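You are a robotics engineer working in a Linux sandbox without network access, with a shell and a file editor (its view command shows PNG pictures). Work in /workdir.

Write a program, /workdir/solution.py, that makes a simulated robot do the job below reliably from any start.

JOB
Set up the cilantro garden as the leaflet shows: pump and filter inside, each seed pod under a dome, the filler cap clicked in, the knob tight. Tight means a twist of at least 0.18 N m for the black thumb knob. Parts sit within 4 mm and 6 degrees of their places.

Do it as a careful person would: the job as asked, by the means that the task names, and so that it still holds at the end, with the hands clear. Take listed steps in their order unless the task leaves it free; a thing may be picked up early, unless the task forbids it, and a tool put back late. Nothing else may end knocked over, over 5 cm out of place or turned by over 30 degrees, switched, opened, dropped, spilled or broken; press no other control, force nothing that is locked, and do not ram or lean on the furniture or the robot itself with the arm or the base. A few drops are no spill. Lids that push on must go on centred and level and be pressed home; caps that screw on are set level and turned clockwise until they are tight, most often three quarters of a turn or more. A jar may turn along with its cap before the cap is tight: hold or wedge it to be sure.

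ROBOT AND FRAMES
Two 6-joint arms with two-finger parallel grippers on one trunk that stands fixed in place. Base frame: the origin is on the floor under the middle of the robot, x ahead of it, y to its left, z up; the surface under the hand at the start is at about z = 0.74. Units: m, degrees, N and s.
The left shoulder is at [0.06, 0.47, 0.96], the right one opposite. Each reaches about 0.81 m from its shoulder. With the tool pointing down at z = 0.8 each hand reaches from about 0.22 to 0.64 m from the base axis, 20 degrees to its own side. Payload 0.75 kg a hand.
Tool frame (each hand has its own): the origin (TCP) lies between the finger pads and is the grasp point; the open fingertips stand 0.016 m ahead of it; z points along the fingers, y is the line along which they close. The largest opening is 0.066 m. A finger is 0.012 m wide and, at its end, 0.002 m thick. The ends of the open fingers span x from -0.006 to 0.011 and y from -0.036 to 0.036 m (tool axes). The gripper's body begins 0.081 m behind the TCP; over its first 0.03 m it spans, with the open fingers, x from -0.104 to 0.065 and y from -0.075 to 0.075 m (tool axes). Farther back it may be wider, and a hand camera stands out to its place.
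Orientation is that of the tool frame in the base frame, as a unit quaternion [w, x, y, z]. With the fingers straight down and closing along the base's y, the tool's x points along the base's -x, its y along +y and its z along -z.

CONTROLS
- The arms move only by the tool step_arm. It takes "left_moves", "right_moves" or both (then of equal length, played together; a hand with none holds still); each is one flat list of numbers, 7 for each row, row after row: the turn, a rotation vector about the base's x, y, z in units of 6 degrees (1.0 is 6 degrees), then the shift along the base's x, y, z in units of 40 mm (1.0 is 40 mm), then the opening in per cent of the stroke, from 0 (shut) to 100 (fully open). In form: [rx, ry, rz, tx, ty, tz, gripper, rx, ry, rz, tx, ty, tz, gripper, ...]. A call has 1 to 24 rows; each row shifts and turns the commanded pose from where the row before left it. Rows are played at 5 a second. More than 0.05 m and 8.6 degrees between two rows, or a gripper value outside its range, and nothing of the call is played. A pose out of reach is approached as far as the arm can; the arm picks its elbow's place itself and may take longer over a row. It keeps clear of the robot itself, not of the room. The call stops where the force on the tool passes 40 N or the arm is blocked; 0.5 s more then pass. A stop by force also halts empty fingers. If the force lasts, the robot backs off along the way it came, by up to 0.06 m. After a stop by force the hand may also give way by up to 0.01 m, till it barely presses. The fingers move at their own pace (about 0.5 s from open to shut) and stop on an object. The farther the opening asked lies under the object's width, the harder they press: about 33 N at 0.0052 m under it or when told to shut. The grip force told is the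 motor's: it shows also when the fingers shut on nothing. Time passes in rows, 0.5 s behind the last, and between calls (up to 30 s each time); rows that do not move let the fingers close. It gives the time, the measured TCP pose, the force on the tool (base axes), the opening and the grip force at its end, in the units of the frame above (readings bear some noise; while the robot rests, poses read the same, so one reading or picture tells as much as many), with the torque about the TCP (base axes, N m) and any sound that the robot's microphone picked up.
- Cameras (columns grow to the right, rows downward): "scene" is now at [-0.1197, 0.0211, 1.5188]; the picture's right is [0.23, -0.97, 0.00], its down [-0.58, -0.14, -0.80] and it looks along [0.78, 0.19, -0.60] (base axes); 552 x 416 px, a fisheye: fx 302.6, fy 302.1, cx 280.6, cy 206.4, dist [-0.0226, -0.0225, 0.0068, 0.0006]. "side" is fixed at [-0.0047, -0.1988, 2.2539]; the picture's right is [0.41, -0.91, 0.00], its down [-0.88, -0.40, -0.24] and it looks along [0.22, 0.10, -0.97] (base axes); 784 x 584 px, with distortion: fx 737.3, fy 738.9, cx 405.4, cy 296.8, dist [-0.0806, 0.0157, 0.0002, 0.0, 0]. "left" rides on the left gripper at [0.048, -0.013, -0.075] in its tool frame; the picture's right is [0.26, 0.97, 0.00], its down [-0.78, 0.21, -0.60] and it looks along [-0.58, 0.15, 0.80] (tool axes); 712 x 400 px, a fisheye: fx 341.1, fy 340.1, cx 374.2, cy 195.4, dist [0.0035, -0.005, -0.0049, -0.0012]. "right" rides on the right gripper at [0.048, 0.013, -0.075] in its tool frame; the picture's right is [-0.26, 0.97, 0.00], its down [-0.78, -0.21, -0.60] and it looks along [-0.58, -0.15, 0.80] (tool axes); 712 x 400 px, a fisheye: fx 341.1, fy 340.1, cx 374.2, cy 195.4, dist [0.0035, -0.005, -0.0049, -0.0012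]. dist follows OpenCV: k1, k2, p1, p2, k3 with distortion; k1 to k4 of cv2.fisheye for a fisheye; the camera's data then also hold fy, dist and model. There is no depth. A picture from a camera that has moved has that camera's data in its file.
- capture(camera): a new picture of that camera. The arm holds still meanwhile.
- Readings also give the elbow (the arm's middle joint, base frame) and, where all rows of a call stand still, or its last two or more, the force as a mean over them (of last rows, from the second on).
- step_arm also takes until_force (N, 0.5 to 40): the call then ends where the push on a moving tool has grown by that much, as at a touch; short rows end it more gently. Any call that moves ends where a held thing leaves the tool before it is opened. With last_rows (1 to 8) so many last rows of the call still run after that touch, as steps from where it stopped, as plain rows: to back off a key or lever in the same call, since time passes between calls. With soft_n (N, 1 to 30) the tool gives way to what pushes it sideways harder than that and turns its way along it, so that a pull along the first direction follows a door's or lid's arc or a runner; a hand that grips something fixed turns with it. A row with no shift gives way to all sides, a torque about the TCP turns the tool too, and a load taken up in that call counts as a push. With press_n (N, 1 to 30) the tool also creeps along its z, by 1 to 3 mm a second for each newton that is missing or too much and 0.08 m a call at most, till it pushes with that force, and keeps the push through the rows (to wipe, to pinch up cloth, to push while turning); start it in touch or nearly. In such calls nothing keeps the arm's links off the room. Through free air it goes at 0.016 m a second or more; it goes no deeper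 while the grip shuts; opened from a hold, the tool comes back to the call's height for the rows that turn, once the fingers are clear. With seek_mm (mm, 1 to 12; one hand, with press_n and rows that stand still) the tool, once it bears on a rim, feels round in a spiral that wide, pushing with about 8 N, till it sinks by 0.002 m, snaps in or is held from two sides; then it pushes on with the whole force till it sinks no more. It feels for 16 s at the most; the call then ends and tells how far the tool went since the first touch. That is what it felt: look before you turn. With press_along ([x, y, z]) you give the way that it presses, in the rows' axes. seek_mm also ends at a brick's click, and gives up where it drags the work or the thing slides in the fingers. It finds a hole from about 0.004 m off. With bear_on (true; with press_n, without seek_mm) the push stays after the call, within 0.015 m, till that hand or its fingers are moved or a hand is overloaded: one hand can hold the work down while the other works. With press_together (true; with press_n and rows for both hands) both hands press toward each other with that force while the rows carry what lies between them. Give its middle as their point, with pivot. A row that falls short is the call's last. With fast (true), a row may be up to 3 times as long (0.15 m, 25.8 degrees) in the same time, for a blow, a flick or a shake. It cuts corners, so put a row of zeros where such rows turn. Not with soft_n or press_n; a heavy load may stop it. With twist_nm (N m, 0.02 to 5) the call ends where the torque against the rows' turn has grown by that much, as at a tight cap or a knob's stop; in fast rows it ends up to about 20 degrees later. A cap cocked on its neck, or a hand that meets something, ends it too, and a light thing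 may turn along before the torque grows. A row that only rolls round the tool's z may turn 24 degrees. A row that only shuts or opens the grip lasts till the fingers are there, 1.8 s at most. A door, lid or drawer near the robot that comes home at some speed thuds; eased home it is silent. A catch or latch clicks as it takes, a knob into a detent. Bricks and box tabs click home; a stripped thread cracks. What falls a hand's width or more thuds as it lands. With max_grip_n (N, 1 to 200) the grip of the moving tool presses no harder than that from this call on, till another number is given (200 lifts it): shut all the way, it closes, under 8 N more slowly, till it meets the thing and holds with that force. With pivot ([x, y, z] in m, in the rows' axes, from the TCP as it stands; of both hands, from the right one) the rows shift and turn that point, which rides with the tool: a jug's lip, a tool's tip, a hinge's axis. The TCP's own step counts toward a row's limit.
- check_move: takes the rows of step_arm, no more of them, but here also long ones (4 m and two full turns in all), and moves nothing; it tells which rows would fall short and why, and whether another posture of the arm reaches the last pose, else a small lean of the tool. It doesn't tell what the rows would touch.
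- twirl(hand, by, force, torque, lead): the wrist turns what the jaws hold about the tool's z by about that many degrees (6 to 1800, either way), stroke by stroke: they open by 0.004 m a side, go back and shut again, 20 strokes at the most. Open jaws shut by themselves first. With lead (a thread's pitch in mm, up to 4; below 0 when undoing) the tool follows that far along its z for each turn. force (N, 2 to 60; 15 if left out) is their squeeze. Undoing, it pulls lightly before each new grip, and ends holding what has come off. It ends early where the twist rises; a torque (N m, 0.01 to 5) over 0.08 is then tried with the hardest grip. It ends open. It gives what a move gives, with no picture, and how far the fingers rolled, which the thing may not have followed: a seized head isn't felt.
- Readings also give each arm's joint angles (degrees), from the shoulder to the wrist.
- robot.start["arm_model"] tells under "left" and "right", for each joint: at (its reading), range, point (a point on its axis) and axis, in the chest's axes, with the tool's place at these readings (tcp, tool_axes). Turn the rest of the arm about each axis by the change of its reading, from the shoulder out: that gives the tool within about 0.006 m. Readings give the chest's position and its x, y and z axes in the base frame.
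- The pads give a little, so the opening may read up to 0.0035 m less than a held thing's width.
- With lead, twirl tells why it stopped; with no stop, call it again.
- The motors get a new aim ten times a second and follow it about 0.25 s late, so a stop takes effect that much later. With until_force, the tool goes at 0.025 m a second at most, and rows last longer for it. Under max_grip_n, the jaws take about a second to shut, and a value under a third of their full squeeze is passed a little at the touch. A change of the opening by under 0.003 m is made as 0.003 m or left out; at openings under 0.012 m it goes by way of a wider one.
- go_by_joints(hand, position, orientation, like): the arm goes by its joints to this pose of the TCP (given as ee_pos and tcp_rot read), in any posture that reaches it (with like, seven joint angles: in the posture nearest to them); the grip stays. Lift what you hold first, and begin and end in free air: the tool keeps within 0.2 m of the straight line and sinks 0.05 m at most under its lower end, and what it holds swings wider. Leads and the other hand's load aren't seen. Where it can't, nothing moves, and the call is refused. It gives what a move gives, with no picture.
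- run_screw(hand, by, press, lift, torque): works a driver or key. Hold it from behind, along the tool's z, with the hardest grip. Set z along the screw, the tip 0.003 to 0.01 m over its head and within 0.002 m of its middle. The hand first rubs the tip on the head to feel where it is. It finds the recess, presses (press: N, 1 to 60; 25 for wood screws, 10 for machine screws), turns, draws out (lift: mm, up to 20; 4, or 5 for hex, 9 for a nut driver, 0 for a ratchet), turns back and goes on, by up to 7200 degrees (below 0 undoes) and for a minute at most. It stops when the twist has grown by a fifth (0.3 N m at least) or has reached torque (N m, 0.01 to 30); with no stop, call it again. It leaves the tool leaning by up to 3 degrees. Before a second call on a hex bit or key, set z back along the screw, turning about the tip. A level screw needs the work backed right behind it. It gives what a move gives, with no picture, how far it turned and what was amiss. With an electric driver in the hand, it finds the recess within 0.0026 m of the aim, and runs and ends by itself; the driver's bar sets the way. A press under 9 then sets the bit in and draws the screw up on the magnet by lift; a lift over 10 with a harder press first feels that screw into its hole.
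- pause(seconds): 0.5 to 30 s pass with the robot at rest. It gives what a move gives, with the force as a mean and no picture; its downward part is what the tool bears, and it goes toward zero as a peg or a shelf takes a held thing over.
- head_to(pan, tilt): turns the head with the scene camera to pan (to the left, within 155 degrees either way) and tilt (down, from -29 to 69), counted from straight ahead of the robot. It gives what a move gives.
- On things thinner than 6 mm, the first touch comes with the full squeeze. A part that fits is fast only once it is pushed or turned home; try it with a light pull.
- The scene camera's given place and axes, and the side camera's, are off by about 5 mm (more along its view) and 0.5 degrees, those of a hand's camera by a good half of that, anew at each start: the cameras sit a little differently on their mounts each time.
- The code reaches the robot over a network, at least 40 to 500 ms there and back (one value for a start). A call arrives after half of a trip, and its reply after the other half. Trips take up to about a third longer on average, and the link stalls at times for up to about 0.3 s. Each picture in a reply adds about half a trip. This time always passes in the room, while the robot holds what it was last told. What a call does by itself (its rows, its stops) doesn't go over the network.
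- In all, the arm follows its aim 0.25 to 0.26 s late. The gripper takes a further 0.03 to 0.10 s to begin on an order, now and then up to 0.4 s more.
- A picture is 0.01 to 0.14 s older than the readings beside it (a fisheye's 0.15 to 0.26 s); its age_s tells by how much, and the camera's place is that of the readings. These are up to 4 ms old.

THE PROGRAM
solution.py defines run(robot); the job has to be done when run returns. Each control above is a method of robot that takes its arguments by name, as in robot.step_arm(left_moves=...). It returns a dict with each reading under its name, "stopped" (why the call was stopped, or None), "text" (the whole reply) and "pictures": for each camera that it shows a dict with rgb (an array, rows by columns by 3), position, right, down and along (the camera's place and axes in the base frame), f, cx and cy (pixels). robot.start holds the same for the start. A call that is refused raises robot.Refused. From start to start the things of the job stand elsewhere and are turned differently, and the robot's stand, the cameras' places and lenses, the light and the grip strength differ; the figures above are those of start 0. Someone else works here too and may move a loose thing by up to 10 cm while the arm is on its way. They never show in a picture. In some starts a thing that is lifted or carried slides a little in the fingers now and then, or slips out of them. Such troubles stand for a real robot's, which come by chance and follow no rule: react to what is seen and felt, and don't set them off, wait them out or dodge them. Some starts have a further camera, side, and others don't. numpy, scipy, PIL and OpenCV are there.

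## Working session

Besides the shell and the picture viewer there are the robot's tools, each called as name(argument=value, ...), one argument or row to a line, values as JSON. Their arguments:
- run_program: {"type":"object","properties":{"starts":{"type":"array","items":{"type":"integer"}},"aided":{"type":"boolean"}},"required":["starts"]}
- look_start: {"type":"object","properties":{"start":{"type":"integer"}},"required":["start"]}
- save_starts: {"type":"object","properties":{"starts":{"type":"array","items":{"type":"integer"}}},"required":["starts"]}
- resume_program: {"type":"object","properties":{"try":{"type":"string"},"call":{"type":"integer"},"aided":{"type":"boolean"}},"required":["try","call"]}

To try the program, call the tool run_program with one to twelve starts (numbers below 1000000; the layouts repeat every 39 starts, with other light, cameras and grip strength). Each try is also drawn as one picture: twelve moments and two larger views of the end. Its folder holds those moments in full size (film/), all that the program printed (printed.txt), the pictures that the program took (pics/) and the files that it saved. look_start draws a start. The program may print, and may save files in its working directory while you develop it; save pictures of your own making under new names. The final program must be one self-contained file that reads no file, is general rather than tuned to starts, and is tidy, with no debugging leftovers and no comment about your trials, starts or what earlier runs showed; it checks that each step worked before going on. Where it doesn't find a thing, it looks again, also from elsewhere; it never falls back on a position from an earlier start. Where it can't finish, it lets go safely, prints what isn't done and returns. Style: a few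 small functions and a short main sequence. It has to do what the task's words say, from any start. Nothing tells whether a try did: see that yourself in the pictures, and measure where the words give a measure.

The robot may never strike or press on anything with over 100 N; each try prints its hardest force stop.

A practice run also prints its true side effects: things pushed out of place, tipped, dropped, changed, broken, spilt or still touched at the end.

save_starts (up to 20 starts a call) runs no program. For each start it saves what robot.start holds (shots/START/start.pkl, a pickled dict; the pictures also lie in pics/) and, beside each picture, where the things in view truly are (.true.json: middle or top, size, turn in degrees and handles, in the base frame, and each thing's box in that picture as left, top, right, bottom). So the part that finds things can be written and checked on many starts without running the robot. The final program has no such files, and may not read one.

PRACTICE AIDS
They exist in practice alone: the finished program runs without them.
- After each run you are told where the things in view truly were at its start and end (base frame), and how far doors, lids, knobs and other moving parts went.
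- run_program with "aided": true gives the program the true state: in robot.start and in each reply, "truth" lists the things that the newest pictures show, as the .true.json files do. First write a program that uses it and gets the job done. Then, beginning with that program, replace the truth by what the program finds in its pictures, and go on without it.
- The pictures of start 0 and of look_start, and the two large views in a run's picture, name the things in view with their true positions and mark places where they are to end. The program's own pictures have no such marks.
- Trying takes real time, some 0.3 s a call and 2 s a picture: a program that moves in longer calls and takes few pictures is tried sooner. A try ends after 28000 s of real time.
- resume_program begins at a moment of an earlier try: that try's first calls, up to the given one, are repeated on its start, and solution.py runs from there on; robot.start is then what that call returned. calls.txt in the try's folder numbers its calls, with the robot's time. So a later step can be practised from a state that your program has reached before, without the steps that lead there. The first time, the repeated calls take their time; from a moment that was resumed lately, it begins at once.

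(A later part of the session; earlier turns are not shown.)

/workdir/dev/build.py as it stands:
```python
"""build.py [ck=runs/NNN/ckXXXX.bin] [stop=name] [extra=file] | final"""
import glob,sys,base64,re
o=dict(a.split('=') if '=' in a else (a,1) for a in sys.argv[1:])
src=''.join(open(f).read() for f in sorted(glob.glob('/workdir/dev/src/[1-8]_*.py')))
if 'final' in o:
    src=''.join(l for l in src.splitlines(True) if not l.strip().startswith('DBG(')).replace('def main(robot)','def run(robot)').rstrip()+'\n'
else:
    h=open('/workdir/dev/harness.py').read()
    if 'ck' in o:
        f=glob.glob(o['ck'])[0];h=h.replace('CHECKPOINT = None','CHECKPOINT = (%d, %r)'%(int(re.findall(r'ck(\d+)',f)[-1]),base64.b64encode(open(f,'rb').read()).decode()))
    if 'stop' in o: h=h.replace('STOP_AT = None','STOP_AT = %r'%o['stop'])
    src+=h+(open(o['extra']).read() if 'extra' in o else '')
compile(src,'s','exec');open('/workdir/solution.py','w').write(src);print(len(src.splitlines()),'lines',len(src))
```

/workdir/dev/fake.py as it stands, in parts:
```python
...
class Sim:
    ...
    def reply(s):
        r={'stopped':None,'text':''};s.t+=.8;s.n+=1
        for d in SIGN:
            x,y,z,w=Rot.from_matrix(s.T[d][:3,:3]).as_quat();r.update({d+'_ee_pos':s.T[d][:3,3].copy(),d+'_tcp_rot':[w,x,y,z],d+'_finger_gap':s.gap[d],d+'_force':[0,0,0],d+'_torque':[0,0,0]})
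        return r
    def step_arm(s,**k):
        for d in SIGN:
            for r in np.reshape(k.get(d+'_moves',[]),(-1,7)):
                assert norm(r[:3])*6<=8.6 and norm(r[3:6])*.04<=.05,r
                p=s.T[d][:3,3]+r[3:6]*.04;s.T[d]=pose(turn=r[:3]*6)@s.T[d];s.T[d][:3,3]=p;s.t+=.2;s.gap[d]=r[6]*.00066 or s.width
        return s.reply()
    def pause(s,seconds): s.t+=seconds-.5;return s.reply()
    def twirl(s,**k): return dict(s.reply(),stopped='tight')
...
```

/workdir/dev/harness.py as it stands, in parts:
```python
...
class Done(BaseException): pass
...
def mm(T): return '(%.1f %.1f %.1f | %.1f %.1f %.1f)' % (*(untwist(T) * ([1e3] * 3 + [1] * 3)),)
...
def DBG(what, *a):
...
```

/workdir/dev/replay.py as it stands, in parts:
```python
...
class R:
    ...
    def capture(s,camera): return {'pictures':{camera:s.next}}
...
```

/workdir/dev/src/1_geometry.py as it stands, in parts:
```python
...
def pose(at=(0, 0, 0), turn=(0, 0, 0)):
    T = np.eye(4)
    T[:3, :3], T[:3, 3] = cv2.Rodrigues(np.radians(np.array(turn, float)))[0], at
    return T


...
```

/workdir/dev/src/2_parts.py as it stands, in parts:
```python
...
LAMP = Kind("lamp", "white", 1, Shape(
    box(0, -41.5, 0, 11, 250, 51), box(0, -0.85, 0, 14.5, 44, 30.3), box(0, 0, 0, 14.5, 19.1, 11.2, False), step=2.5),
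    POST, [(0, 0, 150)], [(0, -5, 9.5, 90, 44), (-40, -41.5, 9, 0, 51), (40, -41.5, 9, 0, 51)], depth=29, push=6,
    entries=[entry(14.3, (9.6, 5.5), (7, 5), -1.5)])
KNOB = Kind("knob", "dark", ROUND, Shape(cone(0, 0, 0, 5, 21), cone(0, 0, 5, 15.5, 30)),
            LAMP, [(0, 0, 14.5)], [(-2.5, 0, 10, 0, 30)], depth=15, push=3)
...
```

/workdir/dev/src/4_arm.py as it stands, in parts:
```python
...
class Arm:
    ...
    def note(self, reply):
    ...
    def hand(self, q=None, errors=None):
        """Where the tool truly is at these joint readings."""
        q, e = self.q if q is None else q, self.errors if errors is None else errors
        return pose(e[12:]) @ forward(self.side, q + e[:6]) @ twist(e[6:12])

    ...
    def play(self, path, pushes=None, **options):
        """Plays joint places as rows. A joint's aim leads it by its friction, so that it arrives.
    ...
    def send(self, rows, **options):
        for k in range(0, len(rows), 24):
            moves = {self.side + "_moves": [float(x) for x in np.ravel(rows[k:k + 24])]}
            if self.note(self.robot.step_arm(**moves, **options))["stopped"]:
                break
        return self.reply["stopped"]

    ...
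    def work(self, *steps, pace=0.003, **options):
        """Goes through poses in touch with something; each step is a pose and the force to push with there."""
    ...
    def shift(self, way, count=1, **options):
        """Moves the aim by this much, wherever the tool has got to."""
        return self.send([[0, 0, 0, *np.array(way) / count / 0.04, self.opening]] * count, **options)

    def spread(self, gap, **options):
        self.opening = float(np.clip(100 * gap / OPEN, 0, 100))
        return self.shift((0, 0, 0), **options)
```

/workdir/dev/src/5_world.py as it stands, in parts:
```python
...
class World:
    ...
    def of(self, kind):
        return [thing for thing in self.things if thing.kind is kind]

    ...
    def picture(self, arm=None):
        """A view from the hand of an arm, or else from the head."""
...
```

```bash
cd /workdir/runs/023_start9; cat log.txt | cut -c1-220
```

```text
 554     0 step    ===== post cpu 0
 554     0 plan    post <371 431 747 y-0 l90> cost 7.5 ('left', '<371 338 760 y-90 l150>', 0.026)
 558   965 locate  post share 1.00 [-0.2 -1.3 -0.2 | -0.1 0.0 -0.0]
 561   969 grip    post left gap 25.0 grip 32.8 [-1.2 0.9 0.8 | 0.1 -0.1 0.1]
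   call 563 step_arm ['stopped in row 5 (left hand): the held thing left the tool; the commanded pose is now the measured one'] {}
Trouble: the post slipped out of the fingers
 565   976 locate  deck share 0.52 [-1.1 0.5 -0.1 | -0.0 -0.0 0.7]
 574   991 found   post <358 423 747 y13 l90> 0.69
 574   991 map     22 things
 574   991 plan    post <357 423 747 y13 l90> cost 7.9 ('left', '<378 333 760 y-77 l150>', 0.026)
 577   998 locate  post share 1.00 [-0.4 -1.2 -0.1 | -0.0 -0.0 0.0]
 580  1003 grip    post left gap 25.0 grip 32.8 [-0.4 0.1 1.6 | 0.3 0.0 -0.2]
 585  1017 hold    post share 0.88 [0.7 -0.1 -4.6 | 0.1 0.0 0.2]
 585  1017 locate  tank share 0.94 [-0.5 0.0 0.0 | -0.0 -0.0 0.0]
 587  1020 over    post to home (1.6 2.1 43.2 | 9.9 -7.0 0.2) to aim (-0.5 0.1 -0.6 | -0.0 0.0 0.2) gap 25.0 F [-0.5  3.2 -0.3] 
 588  1024 in      post to home (0.2 -1.3 32.2 | -0.0 0.1 -0.2) to aim (0.2 -1.3 0.2 | -0.0 0.1 -0.2) gap 25.0 F [ 2.4 -2.1  1.6] 
 590  1028 in      post to home (0.7 0.1 -3.4 | -0.1 -0.2 -0.4) to aim (0.7 0.1 -3.4 | -0.1 -0.2 -0.4) gap 25.0 F [ 2.58 -2.47  4.68] 
 596  1034 locate  post share 0.93 [-0.3 0.2 0.0 | 0.0 0.5 0.4]
 596  1034 locate  tank share 0.97 [-0.7 -0.1 0.5 | -0.1 -0.1 -0.0]
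 596  1034 seat    post (-0.3 0.5 -0.6 | -0.6 0.1 0.4) 1.5
 596  1034 step    ===== lamp cpu 11
 596  1034 plan    lamp <480 372 740 y-94 l0> cost 1.8 ('left', '<478 372 760 y176 l180>', 0.044)
 600  1044 locate  post share 0.74 [0.2 0.6 -0.9 | -0.2 -0.0 -0.9]
 603  1050 locate  lamp share 0.89 [-0.3 0.3 0.9 | 0.2 0.1 0.8]
 607  1056 grip    lamp left gap 43.5 grip 33.0 [0.1 -1.1 -0.5 | -0.1 0.3 -0.1]
 608  1058 route   rise 0.22 bow 0.00 clear 0.028 beyond 0
 611  1064 hold    lamp share 0.97 [0.2 0.3 -0.4 | 0.1 1.0 -0.1]
 612  1064 locate  tank share 0.78 [1.6 0.5 0.4 | 0.0 0.2 -0.4]
 612  1064 locate  post share 0.00 [0.2 0.6 -1.0 | -0.2 -0.0 -0.9]
 612  1064 recall  [0.0 0.0 0.0 | 0.0 0.0 0.0]
 613  1066 over    lamp to home (1.6 0.7 18.9 | -4.8 6.7 -0.4) to aim (0.0 -0.9 -0.1 | 0.3 -0.2 -0.4) gap 43.5 F [ 5.2 -6.9 -0.7] 
 614  1070 in      lamp to home (-3.1 1.7 5.2 | 0.2 0.5 0.4) to aim (-3.1 1.7 -3.1 | 0.2 0.5 0.4) gap 43.5 F [ 3.7 -5.  -0.6] 
 615  1072 in      lamp to home (-2.0 0.1 0.9 | 0.4 -0.3 0.2) to aim (-2.0 0.1 0.9 | 0.4 -0.3 0.2) gap 43.5 F [ 3.03 -4.93  4.66] 
 621  1079 locate  lamp share 0.92 [-3.0 3.6 0.3 | -1.5 -2.2 -0.1]
 621  1079 locate  post share 0.65 [-3.5 3.3 -0.1 | -0.1 -0.1 0.1]
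 621  1079 seat    lamp (-0.1 0.7 0.4 | 2.0 -1.5 -0.2) 1.1
 621  1079 step    ===== knob cpu 15
 621  1079 plan    knob <303 345 740 y-1 l0> cost 1.4 ('left', '<303 345 761 y104 l180>', 0.03)
 625  1087 locate  lamp share 0.70 [-3.2 3.4 -0.1 | -1.2 -3.6 0.2]
 628  1093 locate  knob share 0.83 [0.4 0.3 -0.4 | -0.0 -0.0 0.0]
 631  1097 grip    knob left gap 29.0 grip 33.0 [1.2 -0.7 1.6 | -0.1 0.0 -0.3]
 632  1098 route   rise 0.22 bow 0.00 clear 0.028 beyond 0
 635  1104 hold    knob share 0.65 [-0.0 -0.9 -0.0 | -0.4 -0.1 0.0]
 636  1104 locate  tank share 0.62 [1.0 0.1 0.3 | -0.0 0.1 0.1]
 636  1104 locate  lamp share 0.72 [-2.8 3.1 0.1 | -1.2 -3.6 -0.2]
 636  1104 recall  [0.4 -0.1 0.2 | 0.0 0.1 -0.4]
 637  1106 over    knob to home (0.8 0.5 19.9 | -0.3 0.0 -0.3) to aim (-0.4 0.3 1.0 | -0.3 0.0 -0.3) gap 29.0 F [ 3.4 -4.4 -0.3] 
 638  1108 in      knob to home (1.1 0.7 5.0 | -0.3 -1.1 -0.0) to aim (1.1 0.7 5.0 | -0.3 -1.1 -0.0) gap 29.0 F [ 0.74 -0.89 10.97] 
 639  1109 start   (-4.0 -2.9 5.1 | 2.8 -4.9 59.7) gap 29.0 [ 4.7 -6.2  2.1] [0.03, 0.38, -0.09] 48.0 None
 642  1128 seek    (2.5 2.2 4.0 | 2.4 -5.4 59.4) gap 29.5 [ 0.59 -0.76  6.28] [0.14, 0.4, -0.02] 48.0 None
right_mean force: [-0.03, 0.0, -0.03]
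right_torque: [-0.04, 0.02, -0.01]
right_finger_gap: 0.066
right_grip_force: 0.1
right_joint angles: [15.7, -28.4, 0.0, 106.5, 0.6, 105.5, 17.5]
right_elbow: [-0.0271, -0.494, 1.252]
left joints allow a turn about the tool's z of: [120.0, -220.0]
the left tool went since the first touch: [0.0056, -0.0057, -0.0009]
chest position: [-0.0002, -0.0, 0.9601]
chest axes: [[1.0, 0.0, 0.0002], [0.0, 1.0, -0.0001], [-0.0002, 0.0001, 1.0]]
head pan, tilt: [-0.1, 55.1]
 645  1131 turn    (3.1 5.3 4.0 | 3.9 -3.0 11.9) gap 29.5 [-5.3  4.   3.7] [0.02, 0.1, 0.07] 96.0 None
 646  1132 turn    (3.4 5.3 2.4 | 3.7 -0.4 -36.1) gap 28.8 [-4.7  3.9  3.9] [-0.2, 0.25, 0.09] 144.0 None
END call 648 clock 1133 real time 376 cpu 18
```

```bash
cd /workdir; cat > solution.py <<'E'
import numpy as np
def show(tag,r):
    print(tag,' | '.join(l for l in r['text'].split('\n') if not l.startswith(('right','chest','head','left_elbow'))))
    for t in r.get('truth') or []:
        if t['name'] in('garden tank','lamp post'): print('    ',t['name'],t['centre'],t['yaw'])
def axis(r):
    w,x,y,z=r['left_tcp_rot'];return np.array([2*(x*z+w*y),2*(y*z-w*x),1-2*(x*x+y*y)])
def run(robot):
    show('start',robot.start);show('cap',robot.capture(camera='scene'));robot.capture(camera='left')
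    for k in range(3):
        r=robot.twirl(hand='left',by=720,force=15,torque=0.25,lead=1.0);show('twirl',r)
        show('cap',robot.capture(camera='scene'));robot.capture(camera='left')
        if r['stopped']: break
    z=axis(r)
    r=robot.step_arm(left_moves=[*(-z*2),0,0,0,65]*3);show('back',r)
    r=robot.step_arm(left_moves=[0,0,0,0,0,0,0],max_grip_n=200);show('shut',r)
    for k in range(10):
        r=robot.step_arm(left_moves=[*(z*.25),0,0,0,0]*2);show('turn',r)
        if abs(r['left_torque'][2])>.45: break
    show('cap',robot.capture(camera='scene'));robot.capture(camera='left')
    r=robot.step_arm(left_moves=[0,0,0,0,0,0,65]);show('open',r)
    r=robot.step_arm(left_moves=[0,0,0,0,0,.4,65]*3);robot.pause(seconds=.5)
    show('cap',robot.capture(camera='scene'));robot.capture(camera='left')
E
```

```text
(no output)
```

resume_program(
  try="023_start9",
  call=639,
  aided=true,
)

```text
start 9: the program ran to its end; ended at 1126 s after 24 calls; force stops 0; side effects: none; picture: runs/024_start9/film.png
truly, at the start (base frame, m): garden tank middle [0.427, 0.03, 0.78], turned -90.0 degrees; water pump middle [0.633, 0.193, 0.762], turned -51.0 degrees; blue filter middle [0.228, 0.486, 0.759], turned 164.0 degrees; green deck middle [0.249, 0.027, 0.755], turned -95.0 degrees; net basket middle [0.453, -0.238, 0.762], turned -133.0 degrees; cilantro seed pod middle [0.388, -0.378, 0.764], turned -36.0 degrees; clear dome middle [0.569, -0.04, 0.759], turned -158.0 degrees; net basket middle [0.544, -0.423, 0.762], turned -66.0 degrees; cilantro seed pod middle [0.472, -0.161, 0.764], turned -2.0 degrees; clear dome middle [0.265, -0.349, 0.759], turned 147.0 degrees; net basket middle [0.49, -0.345, 0.762], turned -137.0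 degrees; cilantro seed pod middle [0.55, -0.131, 0.764], turned 22.0 degrees; clear dome middle [0.373, -0.231, 0.759], turned -66.0 degrees; net basket middle [0.39, -0.505, 0.762], turned 77.0 degrees; cilantro seed pod middle [0.412, -0.154, 0.764], turned -168.0 degrees; clear dome middle [0.291, -0.223, 0.759], turned -69.0 degrees
truly, at the end (base frame, m): garden tank middle [0.327, 0.035, 0.78], turned -88.0 degrees; green deck middle [0.326, 0.035, 0.821], turned -88.0 degrees; net basket middle [0.337, -0.025, 0.802], turned -101.0 degrees; cilantro seed pod middle [0.339, -0.081, 0.808], turned -4.0 degrees; clear dome middle [0.33, 0.095, 0.833], turned -109.0 degrees; net basket middle [0.328, 0.152, 0.802], turned 48.0 degrees; cilantro seed pod middle [0.328, 0.152, 0.808], turned -52.0 degrees; clear dome middle [0.337, -0.026, 0.833], turned 88.0 degrees; net basket middle [0.339, -0.08, 0.802], turned -102.0 degrees; cilantro seed pod middle [0.33, 0.095, 0.808], turned 57.0 degrees; clear dome middle [0.339, -0.081, 0.833], turned -51.0 degrees; net basket middle [0.331, 0.095, 0.802], turned -101.0 degrees; cilantro seed pod middle [0.337, -0.025, 0.808], turned -150.0 degrees; clear dome middle [0.327, 0.152, 0.833], turned -127.0 degrees; level stick middle [0.287, 0.122, 0.802], turned 100.0 degrees; lamp post middle [0.402, 0.221, 0.747], turned -138.0 degrees
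     garden tank [0.327, 0.035, 0.78] -88.0
     lamp post [0.402, 0.221, 0.747] -138.0
turn clock: 1118.3 | left_ee_pos: [0.4335, 0.0757, 1.022] | left_tcp_rot: [0.283, 0.379, 0.85, -0.234] | left_force: [2.3, -2.2, 0.4] | left_torque: [0.02, 0.05, 0.02] | left_finger_gap: 0.0 | left_grip_force: 24.8 | left_joint angles: [41.0, 12.6, 0.0, 91.2, 25.3, 38.3, -21.8] | left joints allow a turn about the tool's z of: [150.0, -190.0]
     garden tank [0.327, 0.035, 0.78] -88.0
     lamp post [0.402, 0.221, 0.747] -138.0
turn clock: 1119.3 | left_ee_pos: [0.4324, 0.076, 1.0215] | left_tcp_rot: [0.285, 0.403, 0.84, -0.227] | left_force: [0.0, -0.7, -1.3] | left_torque: [-0.04, -0.01, 0.05] | left_finger_gap: 0.0 | left_grip_force: 24.7 | left_joint angles: [41.0, 12.6, 0.0, 91.2, 25.3, 38.7, -24.8] | left joints allow a turn about the tool's z of: [150.0, -200.0]
     garden tank [0.327, 0.035, 0.78] -88.0
     lamp post [0.402, 0.221, 0.747] -138.0
turn clock: 1120.3 | left_ee_pos: [0.4326, 0.0753, 1.0223] | left_tcp_rot: [0.293, 0.423, 0.828, -0.221] | left_force: [2.6, -2.6, -0.1] | left_torque: [0.0, 0.09, 0.01] | left_finger_gap: 0.0 | left_grip_force: 24.7 | left_joint angles: [41.0, 12.6, 0.0, 91.2, 25.6, 38.4, -28.0] | left joints allow a turn about the tool's z of: [140.0, -200.0]
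     garden tank [0.327, 0.035, 0.78] -88.0
     lamp post [0.402, 0.221, 0.747] -138.0
turn clock: 1121.5 | left_ee_pos: [0.4327, 0.0755, 1.0223] | left_tcp_rot: [0.298, 0.445, 0.817, -0.213] | left_force: [1.5, -2.1, -0.2] | left_torque: [0.04, 0.0, 0.0] | left_finger_gap: 0.0 | left_grip_force: 24.8 | left_joint angles: [41.0, 12.6, 0.0, 91.2, 25.5, 38.4, -30.9] | left joints allow a turn about the tool's z of: [140.0, -200.0]
     garden tank [0.327, 0.035, 0.78] -88.0
     lamp post [0.402, 0.221, 0.747] -138.0
cap taken
     garden tank [0.327, 0.035, 0.78] -88.0
     lamp post [0.402, 0.221, 0.747] -138.0
open clock: 1122.9 | left_ee_pos: [0.4324, 0.0756, 1.0223] | left_tcp_rot: [0.298, 0.448, 0.816, -0.212] | left_force: [0.9, -0.8, 0.1] | left_mean force: [1.58, -1.66, -0.14] | left_torque: [0.03, 0.04, -0.02] | left_finger_gap: 0.0432 | left_grip_force: 0.3 | left_joint angles: [41.0, 12.6, 0.0, 91.2, 25.5, 38.5, -31.3] | left joints allow a turn about the tool's z of: [140.0, -200.0]
     garden tank [0.327, 0.035, 0.78] -88.0
     lamp post [0.402, 0.221, 0.747] -138.0
cap taken
     garden tank [0.327, 0.035, 0.78] -88.0
     lamp post [0.402, 0.221, 0.747] -138.0
```

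```bash
cd /workdir/runs/024_start9; cat printed.txt | cut -c1-600; ls pics
```

```text
start clock: 1106.1 | left_ee_pos: [0.4342, 0.0769, 1.0196] | left_tcp_rot: [0.307, 0.488, 0.793, -0.197] | left_force: [2.5, -2.6, 1.1] | left_torque: [0.03, 0.01, -0.03] | left_finger_gap: 0.0 | left_grip_force: 25.6 | left_joint angles: [40.7, 12.9, 0.0, 91.2, 25.9, 38.6, -37.6] | left joints allow a turn about the tool's z of: [130.0, -210.0]
     garden tank [0.327, 0.035, 0.78] -88.0
     lamp post [0.402, 0.221, 0.747] -138.0
cap taken
     garden tank [0.327, 0.035, 0.78] -88.0
     lamp post [0.402, 0.221, 0.747] -138.0
twirl clock: 1108.6 | left_ee_pos: [0.434, 0.0769, 1.02] | left_tcp_rot: [0.307, 0.488, 0.793, -0.197] | left_force: [1.8, -2.6, -0.5] | left_mean force: [2.73, -2.31, -0.06] | left_torque: [0.06, 0.04, -0.01] | left_finger_gap: 0.0 | left_grip_force: 25.9 | left_joint angles: [40.7, 12.8, 0.0, 91.2, 25.9, 38.6, -37.6] | fingers rolled: 0.0 | strokes: 0 | stopped: the jaws are shut, and hold nothing
     garden tank [0.327, 0.035, 0.78] -88.0
     lamp post [0.402, 0.221, 0.747] -138.0
cap taken
     garden tank [0.327, 0.035, 0.78] -88.0
     lamp post [0.402, 0.221, 0.747] -138.0
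back clock: 1110.2 | left_ee_pos: [0.4356, 0.0792, 1.0187] | left_tcp_rot: [0.234, 0.217, 0.908, -0.272] | left_force: [1.5, -1.2, -1.8] | left_torque: [0.0, -0.01, -0.03] | left_finger_gap: 0.0432 | left_grip_force: 0.1 | left_joint angles: [40.9, 12.8, 0.0, 91.2, 23.5, 38.5, 0.4] | left joints allow a turn about the tool's z of: [170.0, -170.0]
     garden tank [0.327, 0.035, 0.78] -88.0
     lamp post [0.402, 0.221, 0.747] -138.0
shut clock: 1111.2 | left_ee_pos: [0.4348, 0.0791, 1.0184] | left_tcp_rot: [0.233, 0.216, 0.909, -0.271] | left_force: [2.1, -1.8, -2.0] | left_mean force: [0.83, -0.29, -1.34] | left_torque: [-0.02, -0.01, 0.03] | left_finger_gap: 0.0 | left_grip_force: 24.3 | left_joint angles: [41.0, 12.7, 0.0, 91.2, 23.4, 38.6, 0.7] | left joints allow a turn about the tool's z of: [170.0, -170.0]
     garden tank [0.327, 0.035, 0.78] -88.0
     lamp post [0.402, 0.221, 0.747] -138.0
turn clock: 1112.3 | left_ee_pos: [0.4347, 0.0791, 1.0186] | left_tcp_rot: [0.238, 0.235, 0.904, -0.267] | left_force: [0.6, -0.7, -1.4] | left_torque: [-0.05, -0.02, 0.02] | left_finger_gap: 0.0 | left_grip_force: 24.1 | left_joint angles: [41.0, 12.7, 0.0, 91.2, 23.4, 38.7, -1.6] | left joints allow a turn about the tool's z of: [170.0, -170.0]
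     garden tank [0.327, 0.035, 0.78] -88.0
     lamp post [0.402, 0.221, 0.747] -138.0
turn clock: 1113.3 | left_ee_pos: [0.4349, 0.0786, 1.0195] | left_tcp_rot: [0.247, 0.261, 0.896, -0.261] | left_force: [2.2, -1.4, -0.2] | left_torque: [0.03, 0.08, 0.04] | left_finger_gap: 0.0 | left_grip_force: 24.3 | left_joint angles: [41.0, 12.7, 0.0, 91.2, 23.6, 38.5, -5.2] | left joints allow a turn about the tool's z of: [170.0, -180.0]
     garden tank [0.327, 0.035, 0.78] -88.0
     lamp post [0.402, 0.221, 0.747] -138.0
turn clock: 1114.3 | left_ee_pos: [0.4337, 0.0781, 1.0196] | left_tcp_rot: [0.253, 0.286, 0.888, -0.256] | left_force: [0.5, 0.3, -0.6] | left_torque: [0.02, 0.05, 0.01] | left_finger_gap: 0.0 | left_grip_force: 24.3 | left_joint angles: [41.0, 12.7, 0.0, 91.2, 23.9, 38.8, -8.5] | left joints allow a turn about the tool's z of: [160.0, -180.0]
     garden tank [0.327, 0.035, 0.78] -88.0
     lamp post [0.402, 0.221, 0.747] -138.0
turn clock: 1115.3 | left_ee_pos: [0.4337, 0.0775, 1.0202] | left_tcp_rot: [0.26, 0.31, 0.879, -0.251] | left_force: [1.2, -2.8, 1.0] | left_torque: [0.03, 0.05, 0.0] | left_finger_gap: 0.0 | left_grip_force: 24.2 | left_joint angles: [41.0, 12.7, 0.0, 91.2, 24.3, 38.6, -11.8] | left joints allow a turn about the tool's z of: [160.0, -180.0]
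     garden tank [0.327, 0.035, 0.78] -88.0
     lamp post [0.402, 0.221, 0.747] -138.0
turn clock: 1116.3 | left_ee_pos: [0.4336, 0.077, 1.0207] | left_tcp_rot: [0.267, 0.332, 0.871, -0.246] | left_force: [2.2, -1.4, -0.4] | left_torque: [-0.05, 0.03, 0.01] | left_finger_gap: 0.0 | left_grip_force: 24.3 | left_joint angles: [41.0, 12.7, 0.0, 91.2, 24.6, 38.6, -15.0] | left joints allow a turn about the tool's z of: [160.0, -190.0]
     garden tank [0.327, 0.035, 0.78] -88.0
     lamp post [0.402, 0.221, 0.747] -138.0
turn clock: 1117.3 | left_ee_pos: [0.4337, 0.0762, 1.0215] | left_tcp_rot: [0.274, 0.354, 0.861, -0.24] | left_force: [3.0, -2.9, 0.2] | left_torque: [-0.01, 0.1, 0.0] | left_finger_gap: 0.0 | left_grip_force: 24.7 | left_joint angles: [41.0, 12.6, 0.0, 91.2, 24.9, 38.4, -18.2] | left joints allow a turn about the tool's z of: [150.0, -190.0]
     garden tank [0.327, 0.035, 0.78] -88.0
     lamp post [0.402, 0.221, 0.747] -138.0
turn clock: 1118.3 | left_ee_pos: [0.4335, 0.0757, 1.022] | left_tcp_rot: [0.283, 0.379, 0.85, -0.234] | left_force: [2.3, -2.2, 0.4] | left_torque: [0.02, 0.05, 0.02] | left_finger_gap: 0.0 | left_grip_force: 24.8 | left_joint angles: [41.0, 12.6, 0.0, 91.2, 25.3, 38.3, -21.8] | left joints allow a turn about the tool's z of: [150.0, -190.0]
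     garden tank [0.327, 0.035, 0.78] -88.0
     lamp post [0.402, 0.221, 0.747] -138.0
turn clock: 1119.3 | left_ee_pos: [0.4324, 0.076, 1.0215] | left_tcp_rot: [0.285, 0.403, 0.84, -0.227] | left_force: [0.0, -0.7, -1.3] | left_torque: [-0.04, -0.01, 0.05] | left_finger_gap: 0.0 | left_grip_force: 24.7 | left_joint angles: [41.0, 12.6, 0.0, 91.2, 25.3, 38.7, -24.8] | left joints allow a turn about the tool's z of: [150.0, -200.0]
     garden tank [0.327, 0.035, 0.78] -88.0
     lamp post [0.402, 0.221, 0.747] -138.0
turn clock: 1120.3 | left_ee_pos: [0.4326, 0.0753, 1.0223] | left_tcp_rot: [0.293, 0.423, 0.828, -0.221] | left_force: [2.6, -2.6, -0.1] | left_torque: [0.0, 0.09, 0.01] | left_finger_gap: 0.0 | left_grip_force: 24.7 | left_joint angles: [41.0, 12.6, 0.0, 91.2, 25.6, 38.4, -28.0] | left joints allow a turn about the tool's z of: [140.0, -200.0]
     garden tank [0.327, 0.035, 0.78] -88.0
     lamp post [0.402, 0.221, 0.747] -138.0
turn clock: 1121.5 | left_ee_pos: [0.4327, 0.0755, 1.0223] | left_tcp_rot: [0.298, 0.445, 0.817, -0.213] | left_force: [1.5, -2.1, -0.2] | left_torque: [0.04, 0.0, 0.0] | left_finger_gap: 0.0 | left_grip_force: 24.8 | left_joint angles: [41.0, 12.6, 0.0, 91.2, 25.5, 38.4, -30.9] | left joints allow a turn about the tool's z of: [140.0, -200.0]
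     garden tank [0.327, 0.035, 0.78] -88.0
     lamp post [0.402, 0.221, 0.747] -138.0
cap taken
     garden tank [0.327, 0.035, 0.78] -88.0
     lamp post [0.402, 0.221, 0.747] -138.0
open clock: 1122.9 | left_ee_pos: [0.4324, 0.0756, 1.0223] | left_tcp_rot: [0.298, 0.448, 0.816, -0.212] | left_force: [0.9, -0.8, 0.1] | left_mean force: [1.58, -1.66, -0.14] | left_torque: [0.03, 0.04, -0.02] | left_finger_gap: 0.0432 | left_grip_force: 0.3 | left_joint angles: [41.0, 12.6, 0.0, 91.2, 25.5, 38.5, -31.3] | left joints allow a turn about the tool's z of: [140.0, -200.0]
     garden tank [0.327, 0.035, 0.78] -88.0
     lamp post [0.402, 0.221, 0.747] -138.0
cap taken
     garden tank [0.327, 0.035, 0.78] -88.0
     lamp post [0.402, 0.221, 0.747] -138.0
693_scene.json
693_scene.png
694_left.json
694_left.png
696_scene.json
696_scene.png
697_left.json
697_left.png
710_scene.json
710_scene.png
711_left.json
711_left.png
715_scene.json
715_scene.png
716_left.json
716_left.png
```

```bash
cd /workdir/dev; . ~/.env; cat > x.py <<'E'

def tighten(world, arm):
    def st(tag): DBG(tag, mm(inv(world.of(LAMP)[0].pose@KNOB.homes[0])@arm.hand()@arm.held), 'gap %.1f'%(arm.gap*1e3), arm.force, arm.reply[arm.side+'_torque'], arm.q[5].round(1), arm.reply['stopped'])
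    def pic():
        world.picture(arm);world.picture();print('     ',[(t['centre'],t['yaw']) for t in SPY.truth if t['name'] in('garden tank','lamp post')])
    st('start');arm.push=None
    for k in range(3):
        r=arm.note(world.robot.twirl(hand=arm.side,by=720,force=15,torque=0.25,lead=1.0));st('twirl');print(r['text'].split('head pan')[-1]);pic()
        if r['stopped']: break
    z=arm.hand()[:3,2];arm.opening=65
    arm.send([[*(-z*2),0,0,0,65]]*3);st('back')
    arm.spread(0,max_grip_n=200);st('shut')
    for k in range(12):
        arm.send([[*(z*.15),0,0,0,0]]*2);st('turn')
        if abs(arm.reply[arm.side+'_torque'][2])>.5: break
    pic()
    arm.spread(.043);st('open');arm.shift((0,0,.05),3);pic()
    raise Done()
E
python build.py ck=../runs/019_start9/ck0554.bin extra=x.py
```

```text
1638 lines 493271
```

resume_program(
  try="019_start9",
  call=554,
  aided=true,
)

```text
start 9: the program ran to its end; ended at 1152 s after 103 calls; force stops 0; side effects: none; picture: runs/025_start9/film.png
truly, at the start (base frame, m): garden tank middle [0.427, 0.03, 0.78], turned -90.0 degrees; water pump middle [0.633, 0.193, 0.762], turned -51.0 degrees; blue filter middle [0.228, 0.486, 0.759], turned 164.0 degrees; green deck middle [0.249, 0.027, 0.755], turned -95.0 degrees; net basket middle [0.453, -0.238, 0.762], turned -133.0 degrees; cilantro seed pod middle [0.388, -0.378, 0.764], turned -36.0 degrees; clear dome middle [0.569, -0.04, 0.759], turned -158.0 degrees; net basket middle [0.544, -0.423, 0.762], turned -66.0 degrees; cilantro seed pod middle [0.472, -0.161, 0.764], turned -2.0 degrees; clear dome middle [0.265, -0.349, 0.759], turned 147.0 degrees; net basket middle [0.49, -0.345, 0.762], turned -137.0 degrees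; cilantro seed pod middle [0.55, -0.131, 0.764], turned 22.0 degrees; clear dome middle [0.373, -0.231, 0.759], turned -66.0 degrees; net basket middle [0.39, -0.505, 0.762], turned 77.0 degrees; cilantro seed pod middle [0.412, -0.154, 0.764], turned -168.0 degrees; clear dome middle [0.291, -0.223, 0.759], turned -69.0 degrees
truly, at the end (base frame, m): garden tank middle [0.327, 0.035, 0.78], turned -88.0 degrees; green deck middle [0.326, 0.035, 0.821], turned -88.0 degrees; net basket middle [0.337, -0.025, 0.802], turned -101.0 degrees; cilantro seed pod middle [0.339, -0.081, 0.808], turned -4.0 degrees; clear dome middle [0.332, 0.095, 0.833], turned -140.0 degrees; net basket middle [0.329, 0.151, 0.802], turned 45.0 degrees; cilantro seed pod middle [0.328, 0.151, 0.808], turned -54.0 degrees; clear dome middle [0.337, -0.025, 0.833], turned 90.0 degrees; net basket middle [0.339, -0.08, 0.802], turned -103.0 degrees; cilantro seed pod middle [0.331, 0.094, 0.808], turned 55.0 degrees; clear dome middle [0.339, -0.081, 0.833], turned -51.0 degrees; net basket middle [0.332, 0.094, 0.802], turned -103.0 degrees; cilantro seed pod middle [0.337, -0.025, 0.808], turned -150.0 degrees; clear dome middle [0.328, 0.151, 0.833], turned -128.0 degrees; level stick middle [0.288, 0.122, 0.802], turned 99.0 degrees; lamp post middle [0.369, 0.036, 0.87], turned 92.0 degrees
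```

```bash
cd /workdir/runs/025_start9; cat log.txt | cut -c1-200
```

```text
 554     0 step    ===== post cpu 0
 554     0 plan    post <371 431 747 y-0 l90> cost 7.5 ('left', '<371 338 760 y-90 l150>', 0.026)
 558   965 locate  post share 1.00 [-0.1 -1.3 -0.2 | -0.1 0.0 -0.1]
 561   969 grip    post left gap 25.0 grip 33.0 [-0.3 -0.3 1.2 | 0.0 -0.1 -0.3]
 566   983 hold    post share 0.91 [0.9 -0.5 -4.1 | 0.0 -0.2 0.1]
 566   983 locate  tank share 0.88 [0.1 -0.5 0.1 | -0.0 -0.0 0.2]
 568   986 over    post to home (2.9 2.8 42.8 | 10.1 -7.6 0.1) to aim (0.8 0.7 -1.2 | 0.1 -0.6 0.1) gap 25.0 F [-0.4 -2.2 -1.5] 
 569   990 in      post to home (-0.5 -2.8 36.5 | -0.2 0.8 0.1) to aim (-0.5 -2.8 4.5 | -0.2 0.8 0.1) gap 25.0 F [ 0.4 -0.8  3.5] 
 572   992 hold    post share 0.80 [0.1 -0.0 0.0 | -0.0 -0.0 0.0]
 572   992 locate  tank share 0.95 [-0.1 -0.2 0.0 | -0.0 -0.0 0.1]
 575   996 over    post to home (1.8 1.8 43.2 | 10.1 -7.1 -0.1) to aim (-0.3 -0.3 -0.5 | 0.1 -0.1 -0.1) gap 25.0 F [ 1.3 -3.9 -1.6] 
 576  1001 in      post to home (0.2 -1.1 31.9 | -0.1 0.3 -0.4) to aim (0.2 -1.1 -0.1 | -0.1 0.3 -0.4) gap 25.0 F [ 1.8 -1.6  1.7] 
 578  1004 in      post to home (0.5 0.6 -1.5 | -0.2 0.4 -0.7) to aim (0.5 0.6 -1.5 | -0.2 0.4 -0.7) gap 25.0 F [ 3.82 -3.44  4.04] 
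 584  1010 locate  post share 0.94 [1.2 -0.8 -0.0 | -0.1 0.4 -1.7]
 584  1010 locate  tank share 0.98 [-0.5 -0.3 0.6 | -0.1 -0.1 0.0]
 584  1010 seat    post (0.6 1.7 -0.7 | -0.5 0.0 -1.7) 2.5
 584  1010 step    ===== lamp cpu 5
 584  1010 plan    lamp <480 372 740 y-95 l0> cost 1.8 ('left', '<478 372 760 y175 l180>', 0.044)
 588  1020 locate  post share 0.65 [1.1 1.0 -1.5 | -0.0 -0.2 0.0]
 591  1027 locate  lamp share 0.88 [-1.8 0.1 0.7 | 0.2 0.1 0.0]
 595  1032 grip    lamp left gap 43.5 grip 32.6 [0.3 0.9 -0.0 | 0.2 -0.4 0.1]
 596  1034 route   rise 0.22 bow 0.00 clear 0.028 beyond 0
 599  1040 hold    lamp share 0.98 [-0.6 0.2 -0.0 | 0.1 1.0 0.3]
 600  1040 locate  tank share 0.77 [1.3 0.5 0.4 | 0.0 -0.0 -0.2]
 600  1040 locate  post share 0.00 [1.1 1.0 -1.5 | -0.0 -0.2 0.0]
 600  1040 recall  [0.0 0.0 0.0 | -0.0 0.0 -0.0]
 602  1044 over    lamp to home (1.2 2.3 19.4 | -4.9 6.9 0.2) to aim (-0.5 0.7 0.5 | 0.1 -0.1 0.2) gap 43.5 F [ 4.9 -5.7 -0.8] 
 603  1047 in      lamp to home (-2.4 -1.4 4.3 | -0.4 0.6 -0.3) to aim (-2.4 -1.4 -4.0 | -0.4 0.6 -0.3) gap 43.5 F [ 2.8 -5.7 -2.2] 
 604  1049 in      lamp to home (-1.4 -1.7 1.1 | 0.0 -0.2 -0.5) to aim (-1.4 -1.7 1.1 | 0.0 -0.2 -0.5) gap 43.5 F [ 3.12 -4.79  5.1 ] 
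 610  1056 locate  lamp share 0.75 [-2.8 3.1 -0.3 | -0.8 -2.6 0.1]
 610  1056 locate  post share 0.64 [-3.6 2.7 -0.1 | -0.1 -0.1 0.1]
 610  1056 seat    lamp (-0.2 1.0 -0.1 | 2.5 -0.9 0.0) 1.9
 610  1056 step    ===== knob cpu 10
 610  1056 plan    knob <303 345 740 y-1 l0> cost 1.4 ('left', '<303 345 761 y104 l180>', 0.03)
 614  1065 locate  lamp share 0.71 [-3.1 3.0 0.3 | -0.9 -4.0 0.3]
 617  1071 locate  knob share 0.80 [0.6 0.1 -0.3 | -0.0 -0.0 0.0]
 621  1076 grip    knob left gap 28.8 grip 33.6 [2.8 -1.2 -0.2 | -0.3 -0.2 0.5]
 622  1078 route   rise 0.22 bow 0.00 clear 0.029 beyond 0
 625  1084 hold    knob share 0.78 [-0.0 -0.7 -0.2 | -0.4 -0.1 0.0]
 626  1084 locate  tank share 0.61 [1.1 0.3 0.3 | -0.0 0.1 0.4]
 626  1084 locate  lamp share 0.69 [-2.4 3.1 0.4 | -0.9 -3.9 -0.2]
 626  1084 recall  [0.7 0.1 0.1 | 0.0 0.0 -0.4]
 629  1088 over    knob to home (1.6 -0.3 18.9 | -0.1 -0.3 0.2) to aim (0.3 -0.7 -0.1 | -0.1 -0.3 0.2) gap 28.8 F [-1.3  1.3 -1. ] 
 630  1090 in      knob to home (1.2 -0.7 4.3 | -0.4 -0.5 -0.4) to aim (1.2 -0.7 4.3 | -0.4 -0.5 -0.4) gap 29.0 F [ 2.63 -2.36 12.47] 
 631  1091 start   (-2.5 -2.7 5.0 | 2.8 -3.5 59.4) gap 29.0 [ 0.7 -0.3 -3.1] [-0.07, 0.27, 0.01] 47.0 None
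   call 632 twirl ['stopped: the grip shut on nothing'] {}
 632  1131 twirl   (-7.3 -13.1 -4.6 | 1.3 -5.2 137.7) gap 13.5 [-2.58  2.08 -0.04] [0.16, 0.03, 0.05] -32.2 the grip shut on nothing
, tilt: [-0.1, 55.1]
fingers rolled: 100.0
strokes: 2
stopped: the grip shut on nothing
      [([0.327, 0.035, 0.781], -88.0), ([0.374, 0.034, 0.87], 92.0)]
 636  1134 back    (-4.1 -7.6 -5.2 | -0.4 -9.2 173.3) gap 43.2 [ 3.2 -4.3  1.7] [-0.03, 0.03, -0.09] -68.3 None
 637  1135 shut    (-3.2 -8.0 -4.4 | -0.8 -9.4 173.5) gap 27.2 [ 2.69 -4.27  0.35] [0.18, 0.04, 0.0] -68.6 None
 638  1136 turn    (-3.2 -8.2 -4.5 | -0.9 -9.6 172.4) gap 27.0 [ 2.4 -2.6  0.5] [-0.09, -0.03, 0.06] -67.6 None
 639  1137 turn    (-3.2 -8.3 -4.5 | -0.7 -9.5 170.8) gap 27.0 [ 2.6 -4.5 -0.2] [-0.1, -0.04, 0.04] -66.0 None
 640  1138 turn    (-3.4 -8.5 -4.5 | -0.5 -9.2 168.7) gap 27.0 [-1.   0.3  0.5] [-0.25, -0.07, 0.03] -63.8 None
 641  1139 turn    (-3.4 -8.4 -4.3 | -0.4 -9.1 167.0) gap 27.2 [-0.6 -0.7 -0.3] [-0.21, -0.05, 0.04] -62.2 None
 642  1140 turn    (-3.7 -8.9 -4.2 | -0.4 -8.7 165.2) gap 27.2 [1.3 0.2 0.7] [-0.18, 0.0, 0.05] -60.2 None
 643  1141 turn    (-3.8 -8.8 -4.3 | -0.2 -8.6 163.5) gap 27.2 [ 1.6 -2.5 -0.4] [-0.17, 0.04, 0.05] -58.5 None
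 644  1142 turn    (-4.0 -8.9 -4.3 | -0.2 -8.3 161.1) gap 27.2 [0.2 0.2 0.4] [-0.22, -0.04, 0.07] -56.0 None
 645  1143 turn    (-4.1 -8.7 -4.3 | -0.1 -8.2 159.6) gap 27.2 [1.2 0.  0.5] [-0.21, 0.02, 0.07] -54.5 None
 646  1144 turn    (-4.2 -8.7 -4.3 | 0.1 -8.1 157.9) gap 27.0 [ 1.6 -1.9  0.4] [-0.23, 0.0, 0.06] -52.8 None
 647  1145 turn    (-4.9 -9.6 -4.2 | 0.2 -7.5 156.0) gap 27.0 [ 0.4  0.7 -0.6] [-0.25, -0.07, 0.05] -50.7 None
 648  1146 turn    (-5.0 -9.1 -4.3 | 0.4 -7.6 154.2) gap 27.0 [ 1.4 -1.1  1.2] [-0.23, 0.06, 0.04] -48.9 None
 649  1147 turn    (-5.0 -9.1 -4.3 | 0.5 -7.5 152.6) gap 27.0 [-1.1  2.  -0.3] [-0.27, 0.04, 0.07] -47.3 None
      [([0.327, 0.035, 0.78], -88.0), ([0.369, 0.038, 0.87], 92.0)]
 653  1150 open    (-6.4 -9.6 -4.3 | 0.9 -7.1 152.4) gap 43.0 [-0.71  1.47 -1.6 ] [0.01, 0.03, 0.04] -47.0 None
      [([0.327, 0.035, 0.78], -88.0), ([0.369, 0.036, 0.87], 92.0)]
END call 657 clock 1152 real time 455 cpu 14
```

```bash
cd /workdir/dev; . ~/.env; python sh.py 025_start9 625 634 635 651 656 657 s=1.3 k=3 raw=1
```

```text
(no output)
```

View /workdir/tmp/m.png

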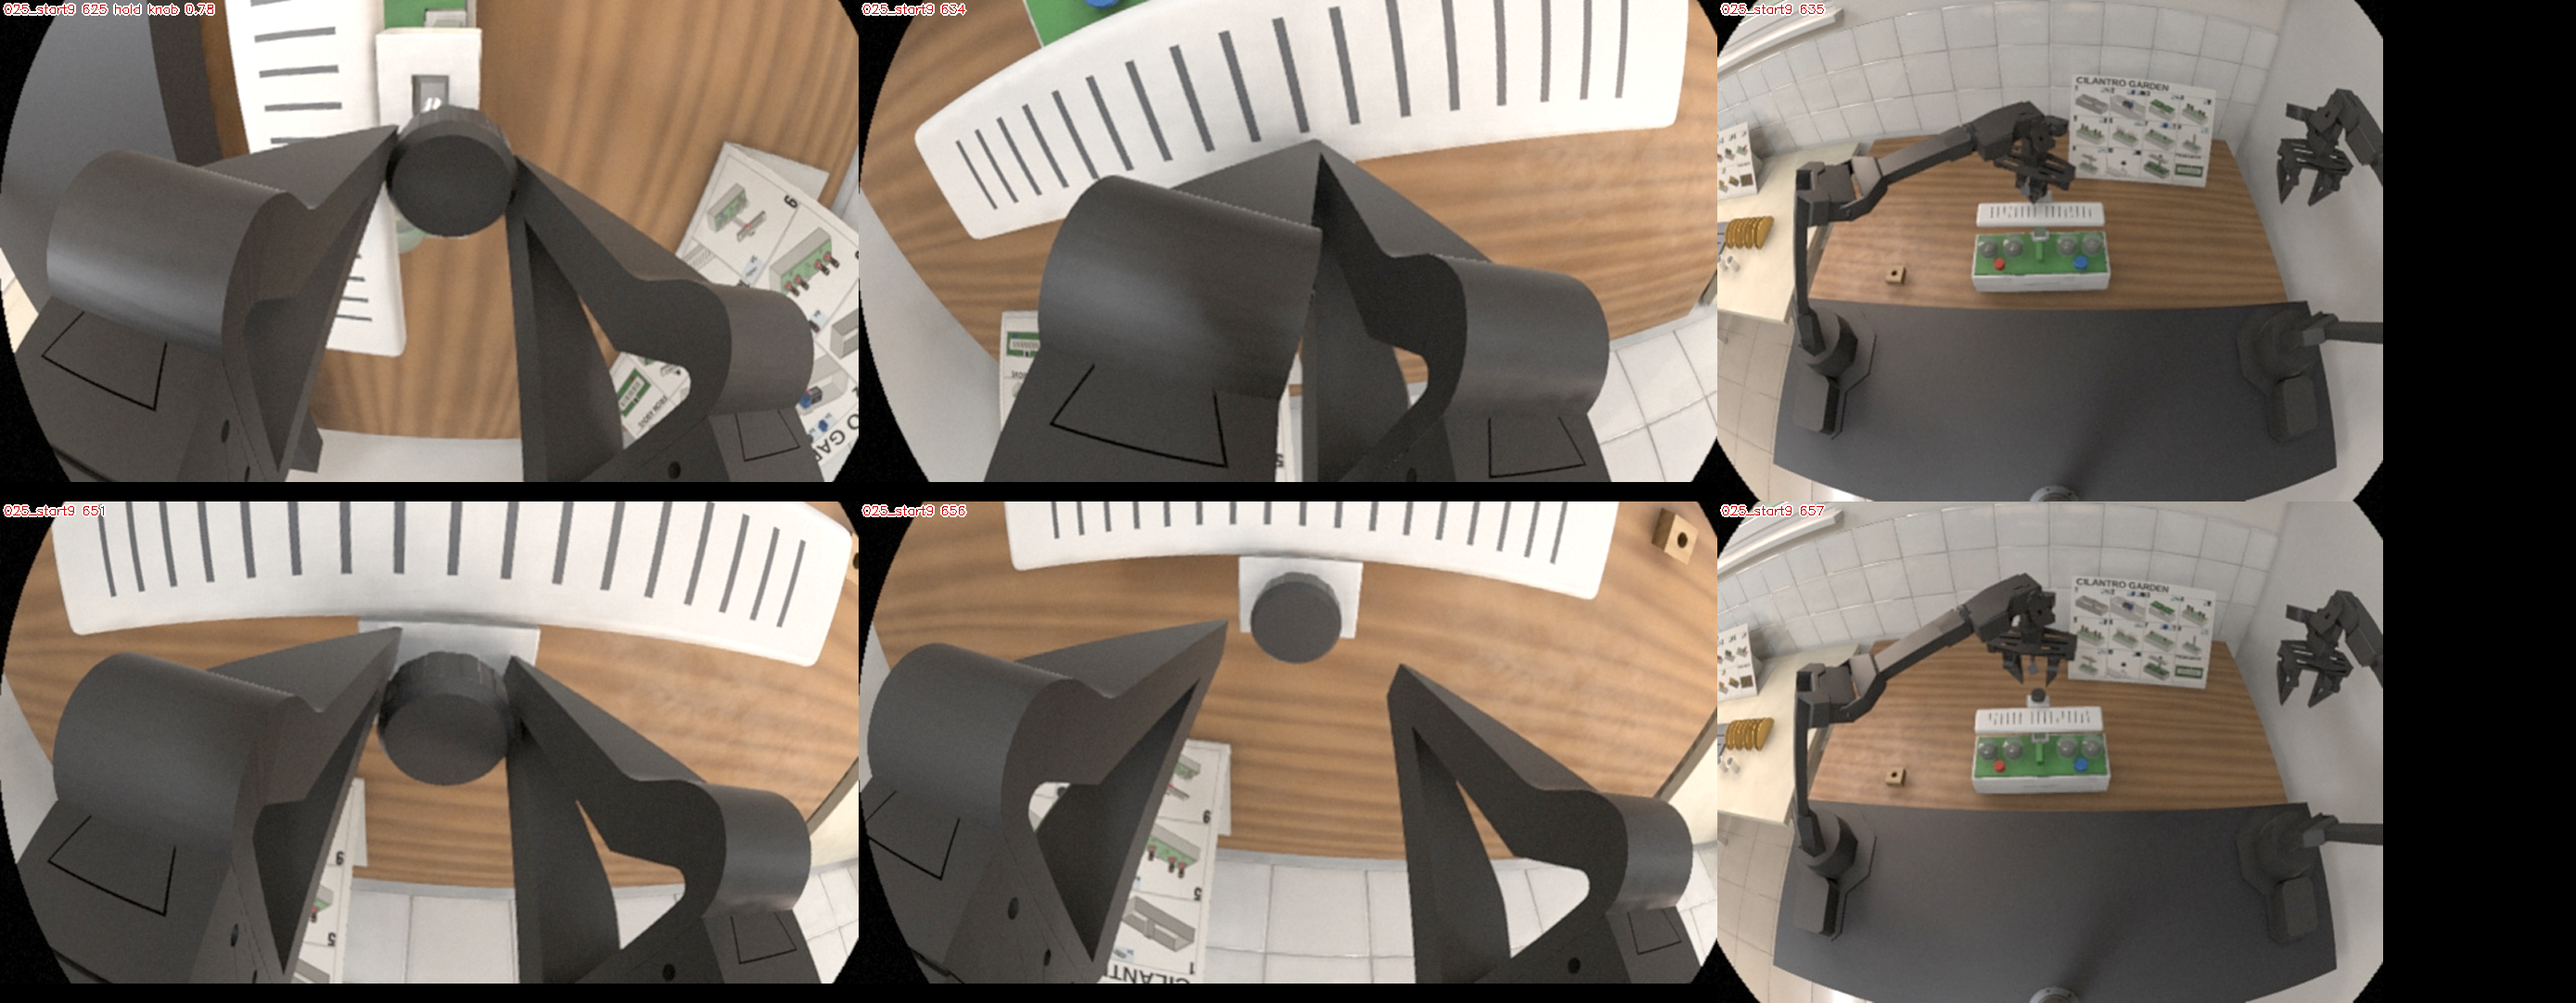

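```bash
cd /workdir/dev; . ~/.env; cat > x.py <<'E'

def roll(arm, angle, step=7, **options):
    path = [arm.meant + [0,0,0,0,0,a] for a in np.linspace(0, angle, int(abs(angle)/step)+2)[1:]]
    return arm.play(path, [arm.push]*len(path), **options)
def tighten(world, arm):
    H=arm.hand()
    def st(tag): DBG(tag, ((arm.hand()-H)[:3,3]*1e3).round(1), 'gap %.1f'%(arm.gap*1e3), arm.force.round(0), 'tz %.2f'%(arm.reply[arm.side+'_torque']@arm.hand()[:3,2]), arm.q[5].round(1), 'tot %.0f'%total, arm.reply['stopped'] or '')
    def pic():
        world.picture(arm);world.picture();print('     ',[(t['centre'],t['yaw']) for t in SPY.truth if t['name'] in('garden tank','lamp post')])
    total=0;st('start')
    def regrip():
        arm.spread(.042);roll(arm,-140-arm.q[5]);world.picture(arm);arm.spread(0);st('regrip')
    arm.work((arm.hand(),(0,0,-2)))
    for k in range(60):
        if arm.q[5]>110: regrip()
        a=arm.q[5];s=roll(arm,45,5,twist_nm=.12);total+=arm.q[5]-a;st('turn')
        if s: break
    pic()
    if arm.q[5]>60: regrip()
    for k in range(30):
        a=arm.q[5];roll(arm,3,1.6);total+=arm.q[5]-a;st('fine')
        if k%6==5: pic()
        if abs(arm.reply[arm.side+'_torque'][2])>1: break
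    pic()
    arm.spread(.043);st('open');arm.shift((0,0,.05),3);pic()
    raise Done()
E
python build.py ck=../runs/019_start9/ck0554.bin extra=x.py
```

```text
1646 lines 493561
```

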